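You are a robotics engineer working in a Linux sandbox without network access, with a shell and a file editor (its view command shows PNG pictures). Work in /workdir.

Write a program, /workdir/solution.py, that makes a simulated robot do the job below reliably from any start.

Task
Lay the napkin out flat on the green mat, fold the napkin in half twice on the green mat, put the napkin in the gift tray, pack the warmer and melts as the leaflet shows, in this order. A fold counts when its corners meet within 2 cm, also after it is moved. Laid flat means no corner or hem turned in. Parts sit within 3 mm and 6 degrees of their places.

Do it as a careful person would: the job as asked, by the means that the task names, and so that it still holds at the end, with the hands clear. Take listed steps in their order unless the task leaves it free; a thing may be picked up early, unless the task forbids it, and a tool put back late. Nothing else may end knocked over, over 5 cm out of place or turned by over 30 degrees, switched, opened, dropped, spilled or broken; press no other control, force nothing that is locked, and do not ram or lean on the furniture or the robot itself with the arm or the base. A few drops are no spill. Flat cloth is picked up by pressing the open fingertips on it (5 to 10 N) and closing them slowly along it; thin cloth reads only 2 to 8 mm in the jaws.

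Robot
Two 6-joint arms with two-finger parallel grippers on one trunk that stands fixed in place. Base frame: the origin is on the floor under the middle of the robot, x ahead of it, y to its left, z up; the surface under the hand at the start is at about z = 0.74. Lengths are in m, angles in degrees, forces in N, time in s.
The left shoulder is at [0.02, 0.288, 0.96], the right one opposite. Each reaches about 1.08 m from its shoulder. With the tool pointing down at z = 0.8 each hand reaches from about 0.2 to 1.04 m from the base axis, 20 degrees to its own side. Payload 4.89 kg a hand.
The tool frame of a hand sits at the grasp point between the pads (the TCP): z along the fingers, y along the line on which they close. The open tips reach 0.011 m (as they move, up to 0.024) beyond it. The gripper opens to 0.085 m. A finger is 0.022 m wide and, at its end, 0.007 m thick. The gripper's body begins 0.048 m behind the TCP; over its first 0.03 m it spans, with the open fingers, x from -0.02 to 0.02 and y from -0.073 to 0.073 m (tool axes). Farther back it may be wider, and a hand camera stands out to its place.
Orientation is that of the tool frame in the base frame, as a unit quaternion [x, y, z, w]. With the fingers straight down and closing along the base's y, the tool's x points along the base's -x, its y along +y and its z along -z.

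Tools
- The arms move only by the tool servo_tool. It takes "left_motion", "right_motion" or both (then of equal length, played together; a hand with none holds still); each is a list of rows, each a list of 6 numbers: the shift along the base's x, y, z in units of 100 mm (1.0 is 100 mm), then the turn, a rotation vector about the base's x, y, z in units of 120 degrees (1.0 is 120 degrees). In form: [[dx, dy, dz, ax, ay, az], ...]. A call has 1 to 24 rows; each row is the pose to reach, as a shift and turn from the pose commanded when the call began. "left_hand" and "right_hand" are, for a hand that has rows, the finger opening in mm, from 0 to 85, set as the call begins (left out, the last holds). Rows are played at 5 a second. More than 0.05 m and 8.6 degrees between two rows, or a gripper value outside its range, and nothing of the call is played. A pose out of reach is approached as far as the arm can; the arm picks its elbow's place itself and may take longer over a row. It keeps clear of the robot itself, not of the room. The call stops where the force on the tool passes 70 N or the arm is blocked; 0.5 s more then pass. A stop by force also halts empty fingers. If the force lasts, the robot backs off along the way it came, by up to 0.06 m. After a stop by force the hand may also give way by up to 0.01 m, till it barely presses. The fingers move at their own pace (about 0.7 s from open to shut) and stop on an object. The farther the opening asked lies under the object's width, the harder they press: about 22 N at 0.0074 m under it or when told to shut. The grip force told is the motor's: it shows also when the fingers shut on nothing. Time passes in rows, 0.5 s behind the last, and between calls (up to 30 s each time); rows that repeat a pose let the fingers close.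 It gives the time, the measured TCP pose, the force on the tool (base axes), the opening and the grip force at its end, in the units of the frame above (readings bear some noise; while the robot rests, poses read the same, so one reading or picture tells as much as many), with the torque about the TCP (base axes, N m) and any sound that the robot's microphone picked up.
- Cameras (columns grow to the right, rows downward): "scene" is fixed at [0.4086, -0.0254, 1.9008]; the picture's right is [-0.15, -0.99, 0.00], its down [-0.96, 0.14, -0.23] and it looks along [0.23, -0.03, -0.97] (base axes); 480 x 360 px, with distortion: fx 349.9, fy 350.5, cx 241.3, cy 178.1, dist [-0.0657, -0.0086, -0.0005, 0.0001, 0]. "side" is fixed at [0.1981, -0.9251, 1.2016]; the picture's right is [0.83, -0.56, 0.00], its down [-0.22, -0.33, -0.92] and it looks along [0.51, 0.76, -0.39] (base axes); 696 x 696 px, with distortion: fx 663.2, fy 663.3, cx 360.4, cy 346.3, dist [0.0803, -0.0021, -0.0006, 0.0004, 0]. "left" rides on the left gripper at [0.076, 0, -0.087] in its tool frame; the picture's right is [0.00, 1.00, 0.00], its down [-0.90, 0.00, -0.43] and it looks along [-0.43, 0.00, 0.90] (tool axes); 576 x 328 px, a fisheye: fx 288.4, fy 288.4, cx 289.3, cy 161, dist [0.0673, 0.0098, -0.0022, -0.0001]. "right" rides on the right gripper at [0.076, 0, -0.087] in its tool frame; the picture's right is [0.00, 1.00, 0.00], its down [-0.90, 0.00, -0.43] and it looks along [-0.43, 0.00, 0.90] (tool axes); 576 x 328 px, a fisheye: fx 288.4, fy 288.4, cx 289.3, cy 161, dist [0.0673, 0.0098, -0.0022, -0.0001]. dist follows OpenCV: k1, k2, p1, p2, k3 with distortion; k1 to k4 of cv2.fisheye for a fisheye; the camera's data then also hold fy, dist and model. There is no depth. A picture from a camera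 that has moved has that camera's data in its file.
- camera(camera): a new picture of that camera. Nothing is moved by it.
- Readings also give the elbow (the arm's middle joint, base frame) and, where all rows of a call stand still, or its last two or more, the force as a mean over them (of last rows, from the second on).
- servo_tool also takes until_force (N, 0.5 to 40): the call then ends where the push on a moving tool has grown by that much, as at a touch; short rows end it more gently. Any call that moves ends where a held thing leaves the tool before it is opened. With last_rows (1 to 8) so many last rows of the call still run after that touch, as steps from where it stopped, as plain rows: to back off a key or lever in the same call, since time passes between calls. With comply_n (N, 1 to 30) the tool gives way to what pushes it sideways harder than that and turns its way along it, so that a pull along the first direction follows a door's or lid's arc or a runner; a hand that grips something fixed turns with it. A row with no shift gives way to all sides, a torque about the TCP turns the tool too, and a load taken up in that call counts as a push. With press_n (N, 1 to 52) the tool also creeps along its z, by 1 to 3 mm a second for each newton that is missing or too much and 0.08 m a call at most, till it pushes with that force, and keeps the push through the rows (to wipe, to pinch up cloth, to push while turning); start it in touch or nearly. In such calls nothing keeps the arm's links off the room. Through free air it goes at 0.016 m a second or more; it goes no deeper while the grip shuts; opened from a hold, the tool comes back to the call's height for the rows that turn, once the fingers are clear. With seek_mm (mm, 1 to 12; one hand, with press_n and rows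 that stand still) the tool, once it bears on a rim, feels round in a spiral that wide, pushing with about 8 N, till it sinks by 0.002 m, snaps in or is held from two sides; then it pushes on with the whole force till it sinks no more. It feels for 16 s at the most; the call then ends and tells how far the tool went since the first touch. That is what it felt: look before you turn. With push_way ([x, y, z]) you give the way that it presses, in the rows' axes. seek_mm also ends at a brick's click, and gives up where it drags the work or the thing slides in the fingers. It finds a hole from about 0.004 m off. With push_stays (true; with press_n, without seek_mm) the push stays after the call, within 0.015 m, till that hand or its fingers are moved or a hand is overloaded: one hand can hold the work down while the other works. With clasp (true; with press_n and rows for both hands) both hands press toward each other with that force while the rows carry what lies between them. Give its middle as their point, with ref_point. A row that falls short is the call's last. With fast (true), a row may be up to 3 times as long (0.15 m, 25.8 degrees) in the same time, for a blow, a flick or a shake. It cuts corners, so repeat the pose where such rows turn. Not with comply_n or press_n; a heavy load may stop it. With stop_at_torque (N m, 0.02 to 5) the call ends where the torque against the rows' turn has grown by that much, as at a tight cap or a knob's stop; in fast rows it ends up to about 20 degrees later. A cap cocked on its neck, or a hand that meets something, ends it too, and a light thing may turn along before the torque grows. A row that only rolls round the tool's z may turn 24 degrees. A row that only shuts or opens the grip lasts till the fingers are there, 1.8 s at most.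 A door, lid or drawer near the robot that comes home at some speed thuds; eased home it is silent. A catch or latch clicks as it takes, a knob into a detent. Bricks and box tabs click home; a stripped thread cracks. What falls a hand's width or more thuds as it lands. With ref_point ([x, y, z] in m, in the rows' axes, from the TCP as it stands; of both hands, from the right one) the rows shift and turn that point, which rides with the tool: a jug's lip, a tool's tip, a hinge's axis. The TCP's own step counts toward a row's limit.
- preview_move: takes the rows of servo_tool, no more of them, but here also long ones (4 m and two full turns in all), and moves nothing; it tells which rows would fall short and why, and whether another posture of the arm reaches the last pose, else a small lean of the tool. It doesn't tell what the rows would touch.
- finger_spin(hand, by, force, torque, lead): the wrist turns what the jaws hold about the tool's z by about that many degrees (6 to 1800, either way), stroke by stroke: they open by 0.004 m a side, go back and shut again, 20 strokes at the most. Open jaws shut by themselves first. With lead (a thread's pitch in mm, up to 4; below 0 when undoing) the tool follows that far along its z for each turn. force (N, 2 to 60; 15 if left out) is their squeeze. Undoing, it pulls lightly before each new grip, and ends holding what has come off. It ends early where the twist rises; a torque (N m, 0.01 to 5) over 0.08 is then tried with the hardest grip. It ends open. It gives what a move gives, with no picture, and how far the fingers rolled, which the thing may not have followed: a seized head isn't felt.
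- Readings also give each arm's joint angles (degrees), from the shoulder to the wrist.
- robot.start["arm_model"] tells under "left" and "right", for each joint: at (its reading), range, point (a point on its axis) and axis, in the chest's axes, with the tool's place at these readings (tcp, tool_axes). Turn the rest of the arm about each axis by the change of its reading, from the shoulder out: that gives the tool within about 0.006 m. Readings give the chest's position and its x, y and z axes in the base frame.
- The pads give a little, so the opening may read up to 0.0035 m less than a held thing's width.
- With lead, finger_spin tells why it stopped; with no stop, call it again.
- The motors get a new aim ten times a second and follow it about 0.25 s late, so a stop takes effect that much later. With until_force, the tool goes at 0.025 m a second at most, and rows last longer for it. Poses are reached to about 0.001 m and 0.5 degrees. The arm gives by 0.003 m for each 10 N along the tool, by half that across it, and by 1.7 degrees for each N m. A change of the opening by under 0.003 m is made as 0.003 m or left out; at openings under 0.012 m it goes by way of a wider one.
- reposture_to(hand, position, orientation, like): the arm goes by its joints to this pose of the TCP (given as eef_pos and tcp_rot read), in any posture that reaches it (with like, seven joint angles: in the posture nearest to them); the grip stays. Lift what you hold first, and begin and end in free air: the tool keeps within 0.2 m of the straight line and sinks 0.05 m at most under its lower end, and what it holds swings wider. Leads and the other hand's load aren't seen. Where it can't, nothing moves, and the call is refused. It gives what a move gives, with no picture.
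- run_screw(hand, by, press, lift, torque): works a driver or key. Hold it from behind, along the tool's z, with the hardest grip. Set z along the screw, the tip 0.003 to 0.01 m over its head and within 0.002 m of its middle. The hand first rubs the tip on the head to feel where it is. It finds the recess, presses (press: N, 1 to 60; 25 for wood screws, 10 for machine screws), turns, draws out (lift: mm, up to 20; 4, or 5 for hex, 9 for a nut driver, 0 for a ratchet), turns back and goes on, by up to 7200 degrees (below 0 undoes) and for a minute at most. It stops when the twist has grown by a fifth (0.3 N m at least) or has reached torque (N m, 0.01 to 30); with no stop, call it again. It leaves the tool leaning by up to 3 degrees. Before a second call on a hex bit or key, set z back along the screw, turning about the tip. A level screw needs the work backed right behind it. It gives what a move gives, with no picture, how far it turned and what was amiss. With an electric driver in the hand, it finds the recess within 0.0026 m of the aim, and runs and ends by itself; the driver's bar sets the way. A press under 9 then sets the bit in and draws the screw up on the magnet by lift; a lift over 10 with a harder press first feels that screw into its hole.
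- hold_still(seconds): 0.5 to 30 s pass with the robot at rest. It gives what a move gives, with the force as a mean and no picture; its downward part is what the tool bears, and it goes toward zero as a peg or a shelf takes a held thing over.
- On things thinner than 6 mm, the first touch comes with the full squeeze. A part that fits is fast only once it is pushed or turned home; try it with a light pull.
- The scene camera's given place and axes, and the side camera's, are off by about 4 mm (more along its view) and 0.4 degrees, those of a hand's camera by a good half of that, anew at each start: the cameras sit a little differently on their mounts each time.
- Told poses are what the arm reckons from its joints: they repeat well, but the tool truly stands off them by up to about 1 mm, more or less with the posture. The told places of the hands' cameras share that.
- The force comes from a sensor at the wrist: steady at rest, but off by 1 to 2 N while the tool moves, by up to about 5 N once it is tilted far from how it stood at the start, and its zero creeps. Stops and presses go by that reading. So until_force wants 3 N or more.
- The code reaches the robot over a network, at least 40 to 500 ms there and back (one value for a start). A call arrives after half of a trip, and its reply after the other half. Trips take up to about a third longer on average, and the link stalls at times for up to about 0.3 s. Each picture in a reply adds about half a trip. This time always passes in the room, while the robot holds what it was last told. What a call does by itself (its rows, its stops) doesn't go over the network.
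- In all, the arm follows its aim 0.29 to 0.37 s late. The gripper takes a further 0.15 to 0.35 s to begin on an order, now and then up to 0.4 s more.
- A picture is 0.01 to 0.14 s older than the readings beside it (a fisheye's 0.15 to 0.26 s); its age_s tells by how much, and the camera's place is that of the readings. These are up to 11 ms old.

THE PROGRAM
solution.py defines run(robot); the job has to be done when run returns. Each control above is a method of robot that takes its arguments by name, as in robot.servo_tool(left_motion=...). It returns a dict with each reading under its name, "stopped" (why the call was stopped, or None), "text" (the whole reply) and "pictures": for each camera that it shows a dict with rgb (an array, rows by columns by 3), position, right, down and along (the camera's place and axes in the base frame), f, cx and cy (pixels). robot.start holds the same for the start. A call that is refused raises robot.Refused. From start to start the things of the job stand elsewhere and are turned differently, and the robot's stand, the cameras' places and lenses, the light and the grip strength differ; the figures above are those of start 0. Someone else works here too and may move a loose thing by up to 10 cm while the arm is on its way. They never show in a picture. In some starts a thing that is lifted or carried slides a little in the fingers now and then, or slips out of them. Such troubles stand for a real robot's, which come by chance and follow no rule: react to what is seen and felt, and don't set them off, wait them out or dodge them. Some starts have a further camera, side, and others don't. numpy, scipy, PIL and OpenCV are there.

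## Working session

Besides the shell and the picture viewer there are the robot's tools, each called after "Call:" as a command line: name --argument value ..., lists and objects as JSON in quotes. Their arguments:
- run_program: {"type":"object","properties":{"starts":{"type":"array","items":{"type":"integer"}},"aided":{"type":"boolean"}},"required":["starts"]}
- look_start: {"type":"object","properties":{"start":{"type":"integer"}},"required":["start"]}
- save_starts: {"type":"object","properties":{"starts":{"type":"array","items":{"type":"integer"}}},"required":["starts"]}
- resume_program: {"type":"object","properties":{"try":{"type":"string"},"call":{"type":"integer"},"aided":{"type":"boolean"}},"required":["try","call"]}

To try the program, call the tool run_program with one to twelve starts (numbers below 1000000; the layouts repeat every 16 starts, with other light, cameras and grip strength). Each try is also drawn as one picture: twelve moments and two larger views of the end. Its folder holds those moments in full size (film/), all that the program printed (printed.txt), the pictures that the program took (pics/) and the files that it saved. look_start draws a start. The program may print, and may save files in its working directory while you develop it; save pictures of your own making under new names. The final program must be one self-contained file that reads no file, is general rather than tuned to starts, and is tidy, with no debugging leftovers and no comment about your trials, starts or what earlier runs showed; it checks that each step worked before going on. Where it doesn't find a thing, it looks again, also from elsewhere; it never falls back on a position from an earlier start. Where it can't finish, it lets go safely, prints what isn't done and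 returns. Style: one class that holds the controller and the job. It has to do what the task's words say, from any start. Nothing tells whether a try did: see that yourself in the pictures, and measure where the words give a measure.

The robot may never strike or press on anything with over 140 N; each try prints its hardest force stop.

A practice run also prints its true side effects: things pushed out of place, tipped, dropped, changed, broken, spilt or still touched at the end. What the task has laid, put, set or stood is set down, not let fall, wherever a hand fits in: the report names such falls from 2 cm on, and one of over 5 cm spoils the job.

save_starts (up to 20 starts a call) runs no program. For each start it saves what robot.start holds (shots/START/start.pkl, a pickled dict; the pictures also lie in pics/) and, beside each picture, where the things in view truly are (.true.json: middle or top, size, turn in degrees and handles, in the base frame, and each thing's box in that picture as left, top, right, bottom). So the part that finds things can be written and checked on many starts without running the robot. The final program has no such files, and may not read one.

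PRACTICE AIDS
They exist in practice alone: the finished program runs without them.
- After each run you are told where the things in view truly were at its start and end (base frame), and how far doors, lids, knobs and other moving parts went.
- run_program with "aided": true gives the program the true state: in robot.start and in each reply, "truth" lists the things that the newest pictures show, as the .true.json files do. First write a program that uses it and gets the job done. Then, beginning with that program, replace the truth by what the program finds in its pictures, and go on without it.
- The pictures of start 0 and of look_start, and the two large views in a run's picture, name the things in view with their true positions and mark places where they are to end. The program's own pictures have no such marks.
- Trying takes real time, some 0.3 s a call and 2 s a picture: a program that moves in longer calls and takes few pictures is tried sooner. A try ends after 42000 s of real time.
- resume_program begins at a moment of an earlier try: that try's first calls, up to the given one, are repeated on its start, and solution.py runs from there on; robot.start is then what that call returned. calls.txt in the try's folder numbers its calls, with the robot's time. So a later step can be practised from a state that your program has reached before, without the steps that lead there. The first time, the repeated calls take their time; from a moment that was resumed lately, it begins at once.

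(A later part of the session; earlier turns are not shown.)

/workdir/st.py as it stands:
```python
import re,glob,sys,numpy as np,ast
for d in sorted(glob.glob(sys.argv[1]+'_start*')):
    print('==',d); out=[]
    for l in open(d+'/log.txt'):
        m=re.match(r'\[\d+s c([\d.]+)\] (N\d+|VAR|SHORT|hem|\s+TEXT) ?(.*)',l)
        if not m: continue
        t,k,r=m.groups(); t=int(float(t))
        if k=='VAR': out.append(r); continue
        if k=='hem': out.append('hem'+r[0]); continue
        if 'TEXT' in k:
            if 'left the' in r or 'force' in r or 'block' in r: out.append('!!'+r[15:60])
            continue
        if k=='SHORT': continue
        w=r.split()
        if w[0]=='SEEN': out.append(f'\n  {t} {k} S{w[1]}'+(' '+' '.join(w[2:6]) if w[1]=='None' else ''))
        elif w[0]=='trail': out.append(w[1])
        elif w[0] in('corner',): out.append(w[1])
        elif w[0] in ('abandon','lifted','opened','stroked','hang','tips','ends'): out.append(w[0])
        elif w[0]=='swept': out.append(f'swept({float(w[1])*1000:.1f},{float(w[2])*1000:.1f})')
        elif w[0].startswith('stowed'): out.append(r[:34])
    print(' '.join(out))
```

Call:
run_program --starts '[65,66,70,71,72,73,75,77,83,85,86,87]' --aided true

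```text
start 65: the program ran to its end; ended at 456 s after 212 calls; force stops 0; side effects: gift napkin is still touched; picture: runs/050_start65/film.png
truly, at the start (base frame, m): napkin middle [0.806, 0.08, 0.762], its own corners [[0.712, 0.128, 0.741], [0.775, 0.023, 0.741], [0.767, 0.045, 0.778], [0.95, 0.137, 0.741]], 23% lying open; green mat top [0.798, 0.148, 0.74], turned -90.0 degrees; gift tray top [0.685, -0.207, 0.758], turned -90.0 degrees; beeswax tealight middle [0.639, -0.377, 0.764], turned -90.0 degrees; melt warmer middle [0.819, -0.397, 0.781], turned -90.0 degrees; warmer dish middle [0.833, -0.477, 0.762], turned -19.0 degrees; pink wax melt middle [0.881, -0.359, 0.762], turned -54.0 degrees; green wax melt middle [0.729, -0.372, 0.762], turned -90.0 degrees; orange wax melt middle [0.659, -0.512, 0.762], turned -90.0 degrees; purple wax melt middle [0.691, -0.423, 0.762], turned -18.0 degrees; red wax melt middle [0.569, -0.381, 0.762], turned 104.0 degrees; gift board middle [0.736, -0.322, 0.746], turned -90.0 degrees; gift tray middle [0.732, -0.207, 0.765], turned -90.0 degrees
truly, at the end (base frame, m): napkin middle [0.771, 0.118, 0.742], its own corners [[0.938, 0.18, 0.746], [0.61, 0.195, 0.741], [0.602, 0.203, 0.741], [0.937, 0.198, 0.741]], 49% lying open; green mat top [0.798, 0.148, 0.74], turned -90.0 degrees; gift tray top [0.685, -0.207, 0.758], turned -90.0 degrees; beeswax tealight middle [0.639, -0.377, 0.764], turned -90.0 degrees; melt warmer middle [0.819, -0.397, 0.781], turned -90.0 degrees; warmer dish middle [0.833, -0.477, 0.762], turned -19.0 degrees; pink wax melt middle [0.881, -0.359, 0.762], turned -54.0 degrees; green wax melt middle [0.729, -0.372, 0.762], turned -90.0 degrees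; orange wax melt middle [0.659, -0.512, 0.762], turned -90.0 degrees; purple wax melt middle [0.691, -0.423, 0.762], turned -18.0 degrees; red wax melt middle [0.569, -0.381, 0.762], turned 104.0 degrees; gift tray middle [0.732, -0.207, 0.765], turned -90.0 degrees; gift leaflet middle [1.047, -0.3, 0.873], turned -86.0 degrees; gift board middle [0.736, -0.322, 0.746], turned -90.0 degrees
cap

start 66: the program ran to its end; ended at 657 s after 413 calls; force stops 0; side effects: none; picture: runs/050_start66/film.png
truly, at the start (base frame, m): napkin middle [0.761, 0.14, 0.761], its own corners [[0.679, 0.171, 0.745], [0.72, 0.074, 0.741], [0.725, 0.112, 0.758], [0.794, 0.217, 0.764]], 20% lying open; green mat top [0.748, 0.148, 0.74], turned -90.0 degrees; gift tray top [0.635, -0.207, 0.758], turned -90.0 degrees; beeswax tealight middle [0.589, -0.36, 0.764], turned 40.0 degrees; melt warmer middle [0.769, -0.397, 0.781], turned -90.0 degrees; warmer dish middle [0.769, -0.497, 0.762], turned -90.0 degrees; pink wax melt middle [0.615, -0.508, 0.762], turned -89.0 degrees; green wax melt middle [0.832, -0.412, 0.762], turned 6.0 degrees; orange wax melt middle [0.605, -0.455, 0.762], turned 112.0 degrees; purple wax melt middle [0.646, -0.381, 0.762], turned -4.0 degrees; red wax melt middle [0.568, -0.589, 0.755], turned -4.0 degrees; gift board middle [0.686, -0.322, 0.746], turned -90.0 degrees; gift tray middle [0.682, -0.207, 0.765], turned -90.0 degrees; gift leaflet middle [1.059, -0.28, 0.873], turned -90.0 degrees
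truly, at the end (base frame, m): napkin middle [0.629, -0.205, 0.763], its own corners [[0.546, -0.145, 0.764], [0.546, -0.148, 0.773], [0.547, -0.133, 0.759], [0.541, -0.132, 0.759]], 23% lying open; green mat top [0.748, 0.148, 0.74], turned -90.0 degrees; gift tray top [0.635, -0.207, 0.758], turned -90.0 degrees; beeswax tealight middle [0.787, -0.152, 0.77], turned 110.0 degrees; melt warmer middle [0.787, -0.151, 0.794], turned -90.0 degrees; warmer dish middle [0.787, -0.15, 0.826], turned -89.0 degrees; pink wax melt middle [0.761, -0.227, 0.775], turned -64.0 degrees; green wax melt middle [0.762, -0.279, 0.775], turned 7.0 degrees; orange wax melt middle [0.813, -0.227, 0.775], turned 112.0 degrees; purple wax melt middle [0.812, -0.279, 0.775], turned -4.0 degrees; red wax melt middle [0.787, -0.15, 0.836], turned -49.0 degrees; gift board middle [0.686, -0.322, 0.746], turned -90.0 degrees; gift tray middle [0.682, -0.207, 0.765], turned -90.0 degrees
The gift tray is packed.

start 70: the program ran to its end; ended at 641 s after 423 calls; force stops 0; side effects: none; picture: runs/050_start70/film.png
truly, at the start (base frame, m): napkin middle [0.755, 0.252, 0.764], its own corners [[0.656, 0.276, 0.741], [0.73, 0.193, 0.741], [0.729, 0.228, 0.793], [0.885, 0.302, 0.742]], 22% lying open; green mat top [0.748, 0.298, 0.74], turned -90.0 degrees; gift tray top [0.635, -0.057, 0.758], turned -90.0 degrees; beeswax tealight middle [0.588, -0.227, 0.764], turned -90.0 degrees; melt warmer middle [0.787, -0.236, 0.781], turned 34.0 degrees; warmer dish middle [0.8, -0.36, 0.762], turned -44.0 degrees; pink wax melt middle [0.679, -0.362, 0.762], turned -90.0 degrees; green wax melt middle [0.679, -0.222, 0.762], turned -90.0 degrees; orange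 wax melt middle [0.605, -0.279, 0.762], turned 71.0 degrees; purple wax melt middle [0.679, -0.292, 0.762], turned -90.0 degrees; red wax melt middle [0.654, -0.439, 0.755], turned 4.0 degrees; gift board middle [0.686, -0.172, 0.746], turned -90.0 degrees; gift tray middle [0.682, -0.057, 0.765], turned -90.0 degrees
truly, at the end (base frame, m): napkin middle [0.636, -0.062, 0.765], its own corners [[0.564, 0.033, 0.759], [0.553, 0.009, 0.759], [0.559, 0.023, 0.762], [0.613, -0.107, 0.788]], 23% lying open; green mat top [0.748, 0.298, 0.74], turned -90.0 degrees; gift tray top [0.635, -0.057, 0.758], turned -90.0 degrees; beeswax tealight middle [0.787, -0.001, 0.77], turned -70.0 degrees; melt warmer middle [0.787, -0.001, 0.794], turned 34.0 degrees; warmer dish middle [0.787, 0.0, 0.826], turned -44.0 degrees; pink wax melt middle [0.762, -0.076, 0.775], turned 49.0 degrees; green wax melt middle [0.761, -0.128, 0.775], turned -90.0 degrees; orange wax melt middle [0.813, -0.076, 0.775], turned 87.0 degrees; purple wax melt middle [0.812, -0.13, 0.775], turned -89.0 degrees; red wax melt middle [0.788, 0.001, 0.836], turned 48.0 degrees; gift board middle [0.686, -0.172, 0.746], turned -90.0 degrees; gift tray middle [0.682, -0.057, 0.765], turned -90.0 degrees
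The gift tray is packed.

start 71: the program ran to its end; ended at 434 s after 257 calls; force stops 0; side effects: none; picture: runs/050_start71/film.png
truly, at the start (base frame, m): napkin middle [0.651, 0.195, 0.762], its own corners [[0.554, 0.209, 0.753], [0.63, 0.126, 0.741], [0.599, 0.166, 0.77], [0.681, 0.287, 0.742]], 19% lying open; green mat top [0.698, 0.148, 0.74], turned -90.0 degrees; gift tray top [0.585, -0.207, 0.758], turned -90.0 degrees; beeswax tealight middle [0.539, -0.363, 0.764], turned -86.0 degrees; melt warmer middle [0.755, -0.407, 0.781], turned -123.0 degrees; warmer dish middle [0.719, -0.497, 0.762], turned -90.0 degrees; pink wax melt middle [0.655, -0.426, 0.762], turned -83.0 degrees; green wax melt middle [0.598, -0.374, 0.762], turned 23.0 degrees; orange wax melt middle [0.559, -0.512, 0.762], turned -90.0 degrees; purple wax melt middle [0.592, -0.44, 0.762], turned -55.0 degrees; red wax melt middle [0.482, -0.431, 0.762], turned 47.0 degrees; gift board middle [0.636, -0.322, 0.746], turned -90.0 degrees; gift tray middle [0.632, -0.207, 0.765], turned -90.0 degrees; gift leaflet middle [0.928, -0.345, 0.873], turned -91.0 degrees
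truly, at the end (base frame, m): napkin middle [0.584, -0.196, 0.763], its own corners [[0.504, -0.142, 0.762], [0.504, -0.14, 0.761], [0.495, -0.113, 0.765], [0.498, -0.114, 0.76]], 25% lying open; green mat top [0.698, 0.148, 0.74], turned -90.0 degrees; gift tray top [0.584, -0.207, 0.758], turned -90.0 degrees; beeswax tealight middle [0.539, -0.363, 0.764], turned -86.0 degrees; melt warmer middle [0.755, -0.407, 0.781], turned -123.0 degrees; warmer dish middle [0.718, -0.497, 0.762], turned -90.0 degrees; pink wax melt middle [0.655, -0.426, 0.762], turned -83.0 degrees; green wax melt middle [0.598, -0.374, 0.762], turned 23.0 degrees; orange wax melt middle [0.558, -0.512, 0.762], turned -90.0 degrees; purple wax melt middle [0.592, -0.44, 0.762], turned -55.0 degrees; red wax melt middle [0.482, -0.431, 0.762], turned 47.0 degrees; gift tray middle [0.632, -0.207, 0.765], turned -90.0 degrees; gift board middle [0.636, -0.322, 0.746], turned -90.0 degrees; gift leaflet middle [0.928, -0.345, 0.873], turned -91.0 degrees
cap

start 72: the program ran to its end; ended at 581 s after 364 calls; force stops 0; side effects: none; picture: runs/050_start72/film.png
truly, at the start (base frame, m): napkin middle [0.666, 0.094, 0.764], its own corners [[0.575, 0.089, 0.742], [0.624, -0.003, 0.741], [0.619, 0.026, 0.744], [0.714, 0.221, 0.754]], 21% lying open; green mat top [0.648, 0.148, 0.74], turned -90.0 degrees; gift tray top [0.535, -0.207, 0.758], turned -90.0 degrees; beeswax tealight middle [0.488, -0.377, 0.764], turned -90.0 degrees; melt warmer middle [0.691, -0.377, 0.781], turned -73.0 degrees; warmer dish middle [0.72, -0.478, 0.762], turned 21.0 degrees; pink wax melt middle [0.574, -0.464, 0.762], turned 95.0 degrees; green wax melt middle [0.602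, -0.396, 0.762], turned -163.0 degrees; orange wax melt middle [0.509, -0.512, 0.762], turned -90.0 degrees; purple wax melt middle [0.521, -0.449, 0.762], turned 180.0 degrees; red wax melt middle [0.423, -0.405, 0.762], turned 90.0 degrees; gift tray middle [0.582, -0.207, 0.765], turned -90.0 degrees; gift board middle [0.586, -0.322, 0.746], turned -90.0 degrees; gift leaflet middle [0.929, -0.262, 0.873], turned -107.0 degrees
truly, at the end (base frame, m): napkin middle [0.532, -0.196, 0.763], its own corners [[0.467, -0.182, 0.763], [0.455, -0.103, 0.764], [0.448, -0.113, 0.759], [0.455, -0.125, 0.764]], 25% lying open; green mat top [0.648, 0.148, 0.74], turned -90.0 degrees; gift tray top [0.535, -0.207, 0.758], turned -90.0 degrees; beeswax tealight middle [0.687, -0.153, 0.77], turned -90.0 degrees; melt warmer middle [0.686, -0.151, 0.794], turned -73.0 degrees; warmer dish middle [0.686, -0.15, 0.826], turned 21.0 degrees; pink wax melt middle [0.661, -0.228, 0.775], turned 120.0 degrees; green wax melt middle [0.661, -0.28, 0.775], turned -163.0 degrees; orange wax melt middle [0.712, -0.228, 0.775], turned -75.0 degrees; purple wax melt middle [0.712, -0.28, 0.775], turned 180.0 degrees; red wax melt middle [0.686, -0.15, 0.836], turned 90.0 degrees; gift board middle [0.586, -0.322, 0.746], turned -90.0 degrees; gift tray middle [0.582, -0.207, 0.765], turned -90.0 degrees
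The gift tray is packed.

start 73: the program ran to its end; ended at 436 s after 229 calls; force stops 0; side effects: gift napkin is still touched; picture: runs/050_start73/film.png
truly, at the start (base frame, m): napkin middle [0.748, 0.209, 0.764], its own corners [[0.652, 0.206, 0.741], [0.734, 0.134, 0.741], [0.696, 0.156, 0.769], [0.799, 0.336, 0.741]], 19% lying open; green mat top [0.798, 0.248, 0.74], turned -90.0 degrees; gift tray top [0.685, -0.107, 0.758], turned -90.0 degrees; beeswax tealight middle [0.638, -0.277, 0.764], turned -90.0 degrees; melt warmer middle [0.846, -0.275, 0.781], turned -178.0 degrees; warmer dish middle [0.794, -0.404, 0.762], turned 107.0 degrees; pink wax melt middle [0.723, -0.251, 0.762], turned 107.0 degrees; green wax melt middle [0.884, -0.372, 0.762], turned 4.0 degrees; orange wax melt middle [0.764, -0.299, 0.762], turned -89.0 degrees; purple wax melt middle [0.678, -0.355, 0.762], turned -94.0 degrees; red wax melt middle [0.589, -0.447, 0.762], turned 141.0 degrees; gift board middle [0.736, -0.222, 0.746], turned -90.0 degrees; gift tray middle [0.732, -0.107, 0.765], turned -90.0 degrees
truly, at the end (base frame, m): napkin middle [0.456, 0.252, 0.841], its own corners [[0.488, 0.093, 0.672], [0.469, 0.086, 0.992], [0.474, 0.411, 0.987], [0.484, 0.408, 0.695]], 11% lying open; green mat top [0.798, 0.248, 0.74], turned -90.0 degrees; gift tray top [0.685, -0.107, 0.758], turned -90.0 degrees; beeswax tealight middle [0.638, -0.277, 0.764], turned -90.0 degrees; melt warmer middle [0.846, -0.275, 0.781], turned -178.0 degrees; warmer dish middle [0.794, -0.404, 0.762], turned 107.0 degrees; pink wax melt middle [0.723, -0.251, 0.762], turned 107.0 degrees; green wax melt middle [0.884, -0.372, 0.762],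 turned 4.0 degrees; orange wax melt middle [0.764, -0.299, 0.762], turned -89.0 degrees; purple wax melt middle [0.678, -0.355, 0.762], turned -94.0 degrees; red wax melt middle [0.589, -0.447, 0.762], turned 141.0 degrees; gift tray middle [0.732, -0.107, 0.765], turned -90.0 degrees
cap

start 75: the program ran to its end; ended at 623 s after 391 calls; force stops 0; side effects: none; picture: runs/050_start75/film.png
truly, at the start (base frame, m): napkin middle [0.716, 0.134, 0.76], its own corners [[0.609, 0.141, 0.744], [0.667, 0.072, 0.741], [0.692, 0.065, 0.757], [0.815, 0.228, 0.757]], 25% lying open; green mat top [0.748, 0.148, 0.74], turned -90.0 degrees; gift tray top [0.635, -0.207, 0.758], turned -90.0 degrees; beeswax tealight middle [0.635, -0.355, 0.764], turned -84.0 degrees; melt warmer middle [0.769, -0.397, 0.781], turned -90.0 degrees; warmer dish middle [0.75, -0.494, 0.762], turned 36.0 degrees; pink wax melt middle [0.679, -0.512, 0.762], turned -90.0 degrees; green wax melt middle [0.834, -0.436, 0.762], turned -124.0 degrees; orange wax melt middle [0.598, -0.448, 0.762], turned -60.0 degrees; purple wax melt middle [0.676, -0.42, 0.762], turned 25.0 degrees; red wax melt middle [0.53, -0.396, 0.762], turned -110.0 degrees; gift tray middle [0.682, -0.207, 0.765], turned -90.0 degrees; gift board middle [0.686, -0.322, 0.746], turned -90.0 degrees; gift leaflet middle [1.086, -0.244, 0.873], turned -99.0 degrees
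truly, at the end (base frame, m): napkin middle [0.637, -0.211, 0.764], its own corners [[0.555, -0.142, 0.76], [0.565, -0.135, 0.774], [0.567, -0.118, 0.761], [0.597, -0.118, 0.772]], 25% lying open; green mat top [0.748, 0.148, 0.74], turned -90.0 degrees; gift tray top [0.629, -0.209, 0.758], turned -89.0 degrees; beeswax tealight middle [0.78, -0.151, 0.77], turned -2.0 degrees; melt warmer middle [0.78, -0.151, 0.794], turned -92.0 degrees; warmer dish middle [0.779, -0.151, 0.826], turned 39.0 degrees; pink wax melt middle [0.678, -0.512, 0.762], turned -90.0 degrees; green wax melt middle [0.757, -0.28, 0.775], turned -124.0 degrees; orange wax melt middle [0.808, -0.227, 0.775], turned -51.0 degrees; purple wax melt middle [0.808, -0.279, 0.775], turned 25.0 degrees; red wax melt middle [0.778, -0.151, 0.836], turned -112.0 degrees; gift board middle [0.686, -0.322, 0.746], turned -90.0 degrees; blue t-shirt middle [0.877, -0.697, 0.775], its own corners (two of the hem, then the upper outer ends) [[0.796, -0.692, 0.742], [0.872, -0.674, 0.741], [0.893, -0.795, 0.741], [0.816, -0.624, 0.743]], the middle of its top edge [0.969, -0.75, 0.742], 17% lying open; gift tray middle [0.677, -0.209, 0.765], turned -89.0 degrees
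cap

start 77: the program ran to its end; ended at 438 s after 252 calls; force stops 0; side effects: none; picture: runs/050_start77/film.png
truly, at the start (base frame, m): napkin middle [0.689, 0.273, 0.763], its own corners [[0.604, 0.328, 0.741], [0.645, 0.228, 0.741], [0.636, 0.258, 0.799], [0.771, 0.376, 0.746]], 20% lying open; green mat top [0.648, 0.248, 0.74], turned -90.0 degrees; gift tray top [0.535, -0.107, 0.758], turned -90.0 degrees; beeswax tealight middle [0.488, -0.277, 0.764], turned -90.0 degrees; melt warmer middle [0.703, -0.271, 0.781], turned -6.0 degrees; warmer dish middle [0.703, -0.367, 0.762], turned -3.0 degrees; pink wax melt middle [0.567, -0.411, 0.762], turned -168.0 degrees; green wax melt middle [0.577, -0.257, 0.762], turned 31.0 degrees; orange wax melt middle [0.529, -0.353, 0.762], turned 114.0 degrees; purple wax melt middle [0.589, -0.332, 0.762], turned -41.0 degrees; red wax melt middle [0.43, -0.429, 0.762], turned -139.0 degrees; gift board middle [0.586, -0.222, 0.746], turned -90.0 degrees; gift tray middle [0.582, -0.107, 0.765], turned -90.0 degrees; gift leaflet middle [0.916, -0.214, 0.873], turned -89.0 degrees
truly, at the end (base frame, m): napkin middle [0.745, 0.309, 0.749], its own corners [[0.808, 0.377, 0.741], [0.753, 0.393, 0.747], [0.59, 0.208, 0.747], [0.619, 0.222, 0.75]], 33% lying open; green mat top [0.648, 0.248, 0.74], turned -90.0 degrees; gift tray top [0.535, -0.107, 0.758], turned -90.0 degrees; beeswax tealight middle [0.488, -0.277, 0.764], turned -90.0 degrees; melt warmer middle [0.703, -0.271, 0.781], turned -6.0 degrees; warmer dish middle [0.703, -0.367, 0.762], turned -3.0 degrees; pink wax melt middle [0.567, -0.411, 0.762], turned -168.0 degrees; green wax melt middle [0.577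, -0.257, 0.762], turned 31.0 degrees; orange wax melt middle [0.529, -0.353, 0.762], turned 114.0 degrees; purple wax melt middle [0.589, -0.332, 0.762], turned -41.0 degrees; red wax melt middle [0.43, -0.429, 0.762], turned -139.0 degrees; gift board middle [0.586, -0.222, 0.746], turned -90.0 degrees; gift tray middle [0.582, -0.107, 0.765], turned -90.0 degrees
cap

start 83: the program ran to its end; ended at 567 s after 361 calls; force stops 0; side effects: none; picture: runs/050_start83/film.png
truly, at the start (base frame, m): napkin middle [0.622, 0.118, 0.765], its own corners [[0.561, 0.192, 0.753], [0.588, 0.094, 0.741], [0.559, 0.118, 0.771], [0.707, 0.107, 0.779]], 17% lying open; green mat top [0.648, 0.098, 0.74], turned -90.0 degrees; gift tray top [0.535, -0.257, 0.758], turned -90.0 degrees; beeswax tealight middle [0.502, -0.446, 0.764], turned -140.0 degrees; melt warmer middle [0.709, -0.466, 0.781], turned 17.0 degrees; warmer dish middle [0.624, -0.527, 0.762], turned -170.0 degrees; pink wax melt middle [0.557, -0.549, 0.762], turned -90.0 degrees; green wax melt middle [0.639, -0.448, 0.762], turned -47.0 degrees; orange wax melt middle [0.536, -0.502, 0.762], turned 97.0 degrees; purple wax melt middle [0.575, -0.406, 0.762], turned 141.0 degrees; red wax melt middle [0.449, -0.53, 0.762], turned -137.0 degrees; gift board middle [0.586, -0.372, 0.746], turned -90.0 degrees; gift tray middle [0.582, -0.257, 0.765], turned -90.0 degrees; gift leaflet middle [0.937, -0.357, 0.873], turned -78.0 degrees; blue t-shirt middle [0.777, -0.747, 0.775], its own corners (two of the hem, then the upper outer ends) [[0.696, -0.742, 0.742], [0.772, -0.724, 0.741], [0.793, -0.845, 0.741], [0.716, -0.674, 0.743]], the middle of its top edge [0.869,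 -0.8, 0.742], 17% lying open
truly, at the end (base frame, m): napkin middle [0.531, -0.247, 0.763], its own corners [[0.443, -0.184, 0.761], [0.446, -0.183, 0.76], [0.448, -0.168, 0.762], [0.45, -0.169, 0.759]], 23% lying open; green mat top [0.648, 0.098, 0.74], turned -90.0 degrees; gift tray top [0.534, -0.257, 0.758], turned -90.0 degrees; beeswax tealight middle [0.686, -0.201, 0.77], turned -137.0 degrees; melt warmer middle [0.686, -0.201, 0.794], turned 76.0 degrees; warmer dish middle [0.641, -0.556, 0.762], turned 153.0 degrees; pink wax melt middle [0.557, -0.549, 0.762], turned -90.0 degrees; green wax melt middle [0.639, -0.449, 0.762], turned -47.0 degrees; orange wax melt middle [0.536, -0.502, 0.762], turned 97.0 degrees; purple wax melt middle [0.575, -0.406, 0.762], turned 141.0 degrees; red wax melt middle [0.449, -0.53, 0.762], turned -136.0 degrees; gift board middle [0.586, -0.372, 0.746], turned -90.0 degrees; blue t-shirt middle [0.777, -0.747, 0.775], its own corners (two of the hem, then the upper outer ends) [[0.696, -0.742, 0.742], [0.772, -0.724, 0.741], [0.793, -0.845, 0.741], [0.716, -0.674, 0.743]], the middle of its top edge [0.869, -0.8, 0.742], 17% lying open; gift tray middle [0.582, -0.257, 0.765], turned -90.0 degrees; gift leaflet middle [0.937, -0.357, 0.873], turned -78.0 degrees
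cap

start 85: the program ran to its end; ended at 448 s after 271 calls; force stops 0; side effects: gift napkin is still touched; picture: runs/050_start85/film.png
truly, at the start (base frame, m): napkin middle [0.742, 0.257, 0.763], its own corners [[0.656, 0.305, 0.742], [0.71, 0.211, 0.741], [0.683, 0.242, 0.76], [0.885, 0.238, 0.741]], 21% lying open; green mat top [0.798, 0.248, 0.74], turned -90.0 degrees; gift tray top [0.685, -0.107, 0.758], turned -90.0 degrees; beeswax tealight middle [0.638, -0.277, 0.764], turned -90.0 degrees; melt warmer middle [0.804, -0.285, 0.781], turned 76.0 degrees; warmer dish middle [0.87, -0.397, 0.762], turned -110.0 degrees; pink wax melt middle [0.728, -0.265, 0.762], turned -11.0 degrees; green wax melt middle [0.657, -0.376, 0.762], turned -68.0 degrees; orange wax melt middle [0.888, -0.315, 0.762], turned -149.0 degrees; purple wax melt middle [0.716, -0.315, 0.762], turned -23.0 degrees; red wax melt middle [0.624, -0.474, 0.756], turned 122.0 degrees; gift board middle [0.736, -0.222, 0.746], turned -90.0 degrees; gift tray middle [0.732, -0.107, 0.765], turned -90.0 degrees
truly, at the end (base frame, m): napkin middle [0.881, 0.183, 0.746], its own corners [[0.962, 0.26, 0.741], [0.958, 0.258, 0.745], [0.955, 0.259, 0.747], [0.956, 0.253, 0.741]], 20% lying open; green mat top [0.798, 0.248, 0.74], turned -90.0 degrees; gift tray top [0.685, -0.107, 0.758], turned -90.0 degrees; beeswax tealight middle [0.639, -0.277, 0.764], turned -90.0 degrees; melt warmer middle [0.804, -0.285, 0.781], turned 76.0 degrees; warmer dish middle [0.87, -0.397, 0.762], turned -110.0 degrees; pink wax melt middle [0.728, -0.265, 0.762], turned -11.0 degrees; green wax melt middle [0.657, -0.376, 0.762], turned -68.0 degrees; orange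 wax melt middle [0.888, -0.315, 0.762], turned -149.0 degrees; purple wax melt middle [0.716, -0.315, 0.762], turned -23.0 degrees; red wax melt middle [0.624, -0.474, 0.756], turned 122.0 degrees; gift tray middle [0.732, -0.107, 0.765], turned -90.0 degrees; gift board middle [0.736, -0.222, 0.746], turned -90.0 degrees; gift leaflet middle [1.089, -0.21, 0.873], turned -79.0 degrees
cap

start 86: the program ran to its end; ended at 627 s after 337 calls; force stops 0; side effects: none; picture: runs/050_start86/film.png
truly, at the start (base frame, m): napkin middle [0.755, 0.252, 0.764], its own corners [[0.656, 0.276, 0.741], [0.73, 0.193, 0.741], [0.729, 0.228, 0.793], [0.885, 0.302, 0.742]], 22% lying open; green mat top [0.748, 0.298, 0.74], turned -90.0 degrees; gift tray top [0.635, -0.057, 0.758], turned -90.0 degrees; beeswax tealight middle [0.588, -0.227, 0.764], turned -90.0 degrees; melt warmer middle [0.787, -0.236, 0.781], turned 34.0 degrees; warmer dish middle [0.8, -0.36, 0.762], turned -44.0 degrees; pink wax melt middle [0.679, -0.362, 0.762], turned -90.0 degrees; green wax melt middle [0.679, -0.222, 0.762], turned -90.0 degrees; orange wax melt middle [0.605, -0.279, 0.762], turned 71.0 degrees; purple wax melt middle [0.679, -0.292, 0.762], turned -90.0 degrees; red wax melt middle [0.654, -0.439, 0.755], turned 4.0 degrees; gift board middle [0.686, -0.172, 0.746], turned -90.0 degrees; gift tray middle [0.682, -0.057, 0.765], turned -90.0 degrees
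truly, at the end (base frame, m): napkin middle [0.64, -0.054, 0.764], its own corners [[0.561, 0.047, 0.766], [0.645, -0.105, 0.787], [0.574, 0.027, 0.763], [0.556, 0.03, 0.761]], 25% lying open; green mat top [0.748, 0.298, 0.74], turned -90.0 degrees; gift tray top [0.635, -0.057, 0.758], turned -90.0 degrees; beeswax tealight middle [0.786, -0.002, 0.77], turned -70.0 degrees; melt warmer middle [0.786, -0.002, 0.794], turned 33.0 degrees; warmer dish middle [0.786, -0.003, 0.826], turned -44.0 degrees; pink wax melt middle [0.679, -0.362, 0.762], turned -90.0 degrees; green wax melt middle [0.679, -0.222, 0.762], turned -90.0 degrees; orange wax melt middle [0.605, -0.279, 0.762], turned 71.0 degrees; purple wax melt middle [0.812, -0.129, 0.775], turned -90.0 degrees; red wax melt middle [0.787, -0.003, 0.836], turned 48.0 degrees; gift board middle [0.686, -0.172, 0.746], turned -90.0 degrees; gift tray middle [0.682, -0.057, 0.765], turned -90.0 degrees; blue t-shirt middle [0.877, -0.547, 0.775], its own corners (two of the hem, then the upper outer ends) [[0.796, -0.542, 0.742], [0.872, -0.524, 0.741], [0.893, -0.645, 0.741], [0.816, -0.474, 0.743]], the middle of its top edge [0.969, -0.6, 0.742], 17% lying open
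cap

start 87: the program ran to its end; ended at 602 s after 394 calls; force stops 0; side effects: none; picture: runs/050_start87/film.png
truly, at the start (base frame, m): napkin middle [0.651, 0.195, 0.762], its own corners [[0.554, 0.209, 0.753], [0.63, 0.126, 0.741], [0.599, 0.167, 0.77], [0.681, 0.287, 0.742]], 19% lying open; green mat top [0.698, 0.148, 0.74], turned -90.0 degrees; gift tray top [0.585, -0.207, 0.758], turned -90.0 degrees; beeswax tealight middle [0.539, -0.363, 0.764], turned -86.0 degrees; melt warmer middle [0.755, -0.407, 0.781], turned -123.0 degrees; warmer dish middle [0.719, -0.497, 0.762], turned -90.0 degrees; pink wax melt middle [0.655, -0.426, 0.762], turned -83.0 degrees; green wax melt middle [0.598, -0.374, 0.762], turned 23.0 degrees; orange wax melt middle [0.559, -0.512, 0.762], turned -90.0 degrees; purple wax melt middle [0.592, -0.44, 0.762], turned -55.0 degrees; red wax melt middle [0.482, -0.431, 0.762], turned 47.0 degrees; gift board middle [0.636, -0.322, 0.746], turned -90.0 degrees; gift tray middle [0.632, -0.207, 0.765], turned -90.0 degrees; gift leaflet middle [0.928, -0.344, 0.873], turned -91.0 degrees
truly, at the end (base frame, m): napkin middle [0.585, -0.21, 0.763], its own corners [[0.499, -0.116, 0.766], [0.494, -0.133, 0.765], [0.527, -0.132, 0.769], [0.52, -0.142, 0.763]], 27% lying open; green mat top [0.698, 0.148, 0.74], turned -90.0 degrees; gift tray top [0.585, -0.207, 0.758], turned -90.0 degrees; beeswax tealight middle [0.736, -0.152, 0.77], turned -26.0 degrees; melt warmer middle [0.736, -0.151, 0.794], turned -123.0 degrees; warmer dish middle [0.736, -0.15, 0.826], turned -90.0 degrees; pink wax melt middle [0.711, -0.227, 0.775], turned -58.0 degrees; green wax melt middle [0.711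, -0.279, 0.775], turned 24.0 degrees; orange wax melt middle [0.762, -0.226, 0.775], turned -80.0 degrees; purple wax melt middle [0.763, -0.279, 0.775], turned -56.0 degrees; red wax melt middle [0.737, -0.149, 0.836], turned 46.0 degrees; gift board middle [0.636, -0.322, 0.746], turned -90.0 degrees; gift tray middle [0.632, -0.207, 0.765], turned -90.0 degrees; gift leaflet middle [0.928, -0.344, 0.873], turned -91.0 degrees
The gift tray is packed.
```

```bash
cd /workdir; python3 st.py runs/050 | cut -c1-200 | sed 's/!!1[0-9] (right hand): the force on the tool change//g'
```

```text
== runs/050_start65

  53 N1 SNone 0.8 6.0 2.2 2.3 L=0.347 L=0.429 d=0.290 hang 
  192 N8 SNone 1.0 0.7 0.2 1.3 hem1 !!15 (right hand): the held thing left the tool abandon 
  227 N10 SNone 5.6 8.1 4.6 4.8 L=0.425 d=0.283 hang 
  316 N15 SNone 2.1 0.3 0.1 2.1 hem1 hang 
  355 N17 SNone 0.4 0.2 2.1 0.3 hem3 hang 
  389 N19 SNone 0.2 2.1 0.5 0.2 hem2 hang 
  429 N21 S0 tips hang
== runs/050_start66

  48 N1 SNone 4.3 5.5 2.1 8.3 L=0.399 L=0.416 d=0.270 hang 
  167 N8 SNone 1.1 0.7 0.5 2.0 hem1 hang 
  201 N10 S0 tips hang 
  225 N13 S1 ends swept(8.1,8.8) lifted ends ends opened 
  274 N24 S2 ends swept(4.7,6.8) stowed [170. 168.] 0.093  TRUE ope   !!11 (right hand): the force on the 
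== runs/050_start70

  45 N1 SNone 2.1 5.2 1.7 2.5 L=0.309 L=0.433 d=0.297 hang 
  163 N8 S0 tips hang 
  186 N11 S1 ends swept(2.0,2.3) lifted ends ends opened 
  239 N22 S2 ends swept(4.1,8.4) stowed [167. 169.] 0.091  TRUE ope   !!11 (right hand): the force on the 
== runs/050_start71

  48 N1 SNone 4.0 1.9 0.7 4.2 L=0.414 d=0.270 hang 
  134 N6 SNone 1.1 0.6 0.4 1.9 hem1 !!1 (left hand): the held thing left the tool;  abandon 
  185 N8 SNone 1.5 5.6 5.2 5.3 L=0.434 d=0.262 hang 
  275 N13 SNone 2.2 0.8 0.5 1.6 hem1 hang 
  313 N15 S0 tips hang 
  340 N18 S1 ends swept(7.2,9.6) lifted ends ends opened 
  391 N29 S2 ends swept(8.0,6.4)
== runs/050_start72

  49 N1 SNone 1.9 1.0 1.2 2.2 L=0.408 d=0.289 hang 
  133 N6 S0 tips hang 
  156 N9 S1 ends swept(9.9,2.7) lifted ends ends opened 
  206 N20 S2 ends swept(10.6,8.0) stowed [177. 178.] 0.108  TRUE ope   !!11 (right hand): the force on the
== runs/050_start73

  51 N1 SNone 5.8 13.7 2.5 3.1 L=0.385 L=0.406 d=0.282 hang 
  196 N8 S0 tips hang 
  226 N11 S1 ends swept(6.5,2.4) lifted ends ends opened 
  288 N22 SNone 1.5 0.7 2.1 0.7 L=0.369 L=0.432 d=0.291 hang 
  415 N29 SNone 1.2 0.4 0.4 3.4 hem1 hang
== runs/050_start75

  47 N1 SNone 4.8 2.7 2.7 1.7 L=0.377 L=0.401 d=0.301 hang 
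  164 N8 SNone 0.5 0.4 0.5 0.1 hem1 hang 
  200 N10 S0 tips hang 
  229 N13 S1 ends swept(2.4,2.4) lifted ends ends opened 
  276 N24 S2 ends swept(7.9,3.2) stowed [179. 187.] 0.114  TRUE ope !!9 (right hand): the force on the tool changed  !!11 (right hand): the force on the 
== runs/050_start77

  44 N1 SNone 8.8 2.6 5.7 3.9 L=0.415 d=0.282 hang 
  121 N6 SNone 0.5 0.2 0.4 0.1 hem1 hang 
  170 N8 S0 tips hang 
  196 N11 S1 ends swept(3.1,2.4) lifted ends ends opened 
  239 N22 SNone 5.6 0.5 2.4 5.6 abandon 
  249 N25 SNone 0.4 0.6 0.5 0.5 L=0.335 L=0.329 L=0.339 L=0.322 abandon 
  406 N35 SNone 0.7 2.0 5.8 4.3 L=0.339
== runs/050_start83

  46 N1 SNone 3.6 1.9 1.4 2.7 L=0.342 L=0.445 d=0.290 hang 
  196 N8 SNone 1.2 0.3 0.6 2.5 hem1 hang 
  235 N10 S0 tips hang 
  264 N13 S1 ends swept(2.0,4.4) lifted ends ends opened 
  311 N24 S2 ends swept(4.0,3.2) stowed [171. 165.] 0.094  TRUE ope !!4 (right hand): the held thing left the tool;  !!9 (right hand): the held thing lef
== runs/050_start85

  44 N1 SNone 3.5 5.1 1.7 1.6 L=0.386 L=0.411 d=0.282 hang 
  175 N8 SNone 2.1 0.0 0.5 0.1 hem1 abandon !!16 (right hand): the arm was blocked (forearm 
  207 N10 SNone 1.6 2.9 5.6 5.6 L=0.329 L=0.437 d=0.273 hang 
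  316 N17 SNone 1.5 0.2 0.4 3.2 hem1 hang 
  354 N19 S0 tips hang 
  380 N22 S1 ends swept(2.3,4.4) lifted ends ends opened 
  425 N33 S2 ends swept(11.7,7.5)
== runs/050_start86

  56 N1 SNone 2.0 4.7 1.9 2.4 L=0.340 L=0.431 d=0.300 hang 
  190 N8 S0 tips hang 
  222 N11 S1 ends swept(4.7,4.0) lifted ends ends opened 
  295 N22 S2 ends swept(10.0,3.2) stowed [176. 174.] 0.103  TRUE ope   !!11 (right hand): the force on the
== runs/050_start87

  46 N1 SNone 3.9 1.9 0.8 4.1 L=0.408 d=0.294 hang 
  129 N6 SNone 0.2 0.2 0.3 0.3 hem1 hang 
  178 N8 S0 tips hang 
  206 N11 S1 ends swept(2.4,2.4) lifted ends ends opened 
  255 N22 S2 ends swept(12.0,3.6) stowed [200. 192.] 0.108  TRUE ope   !!12 (right hand): the force on the
```

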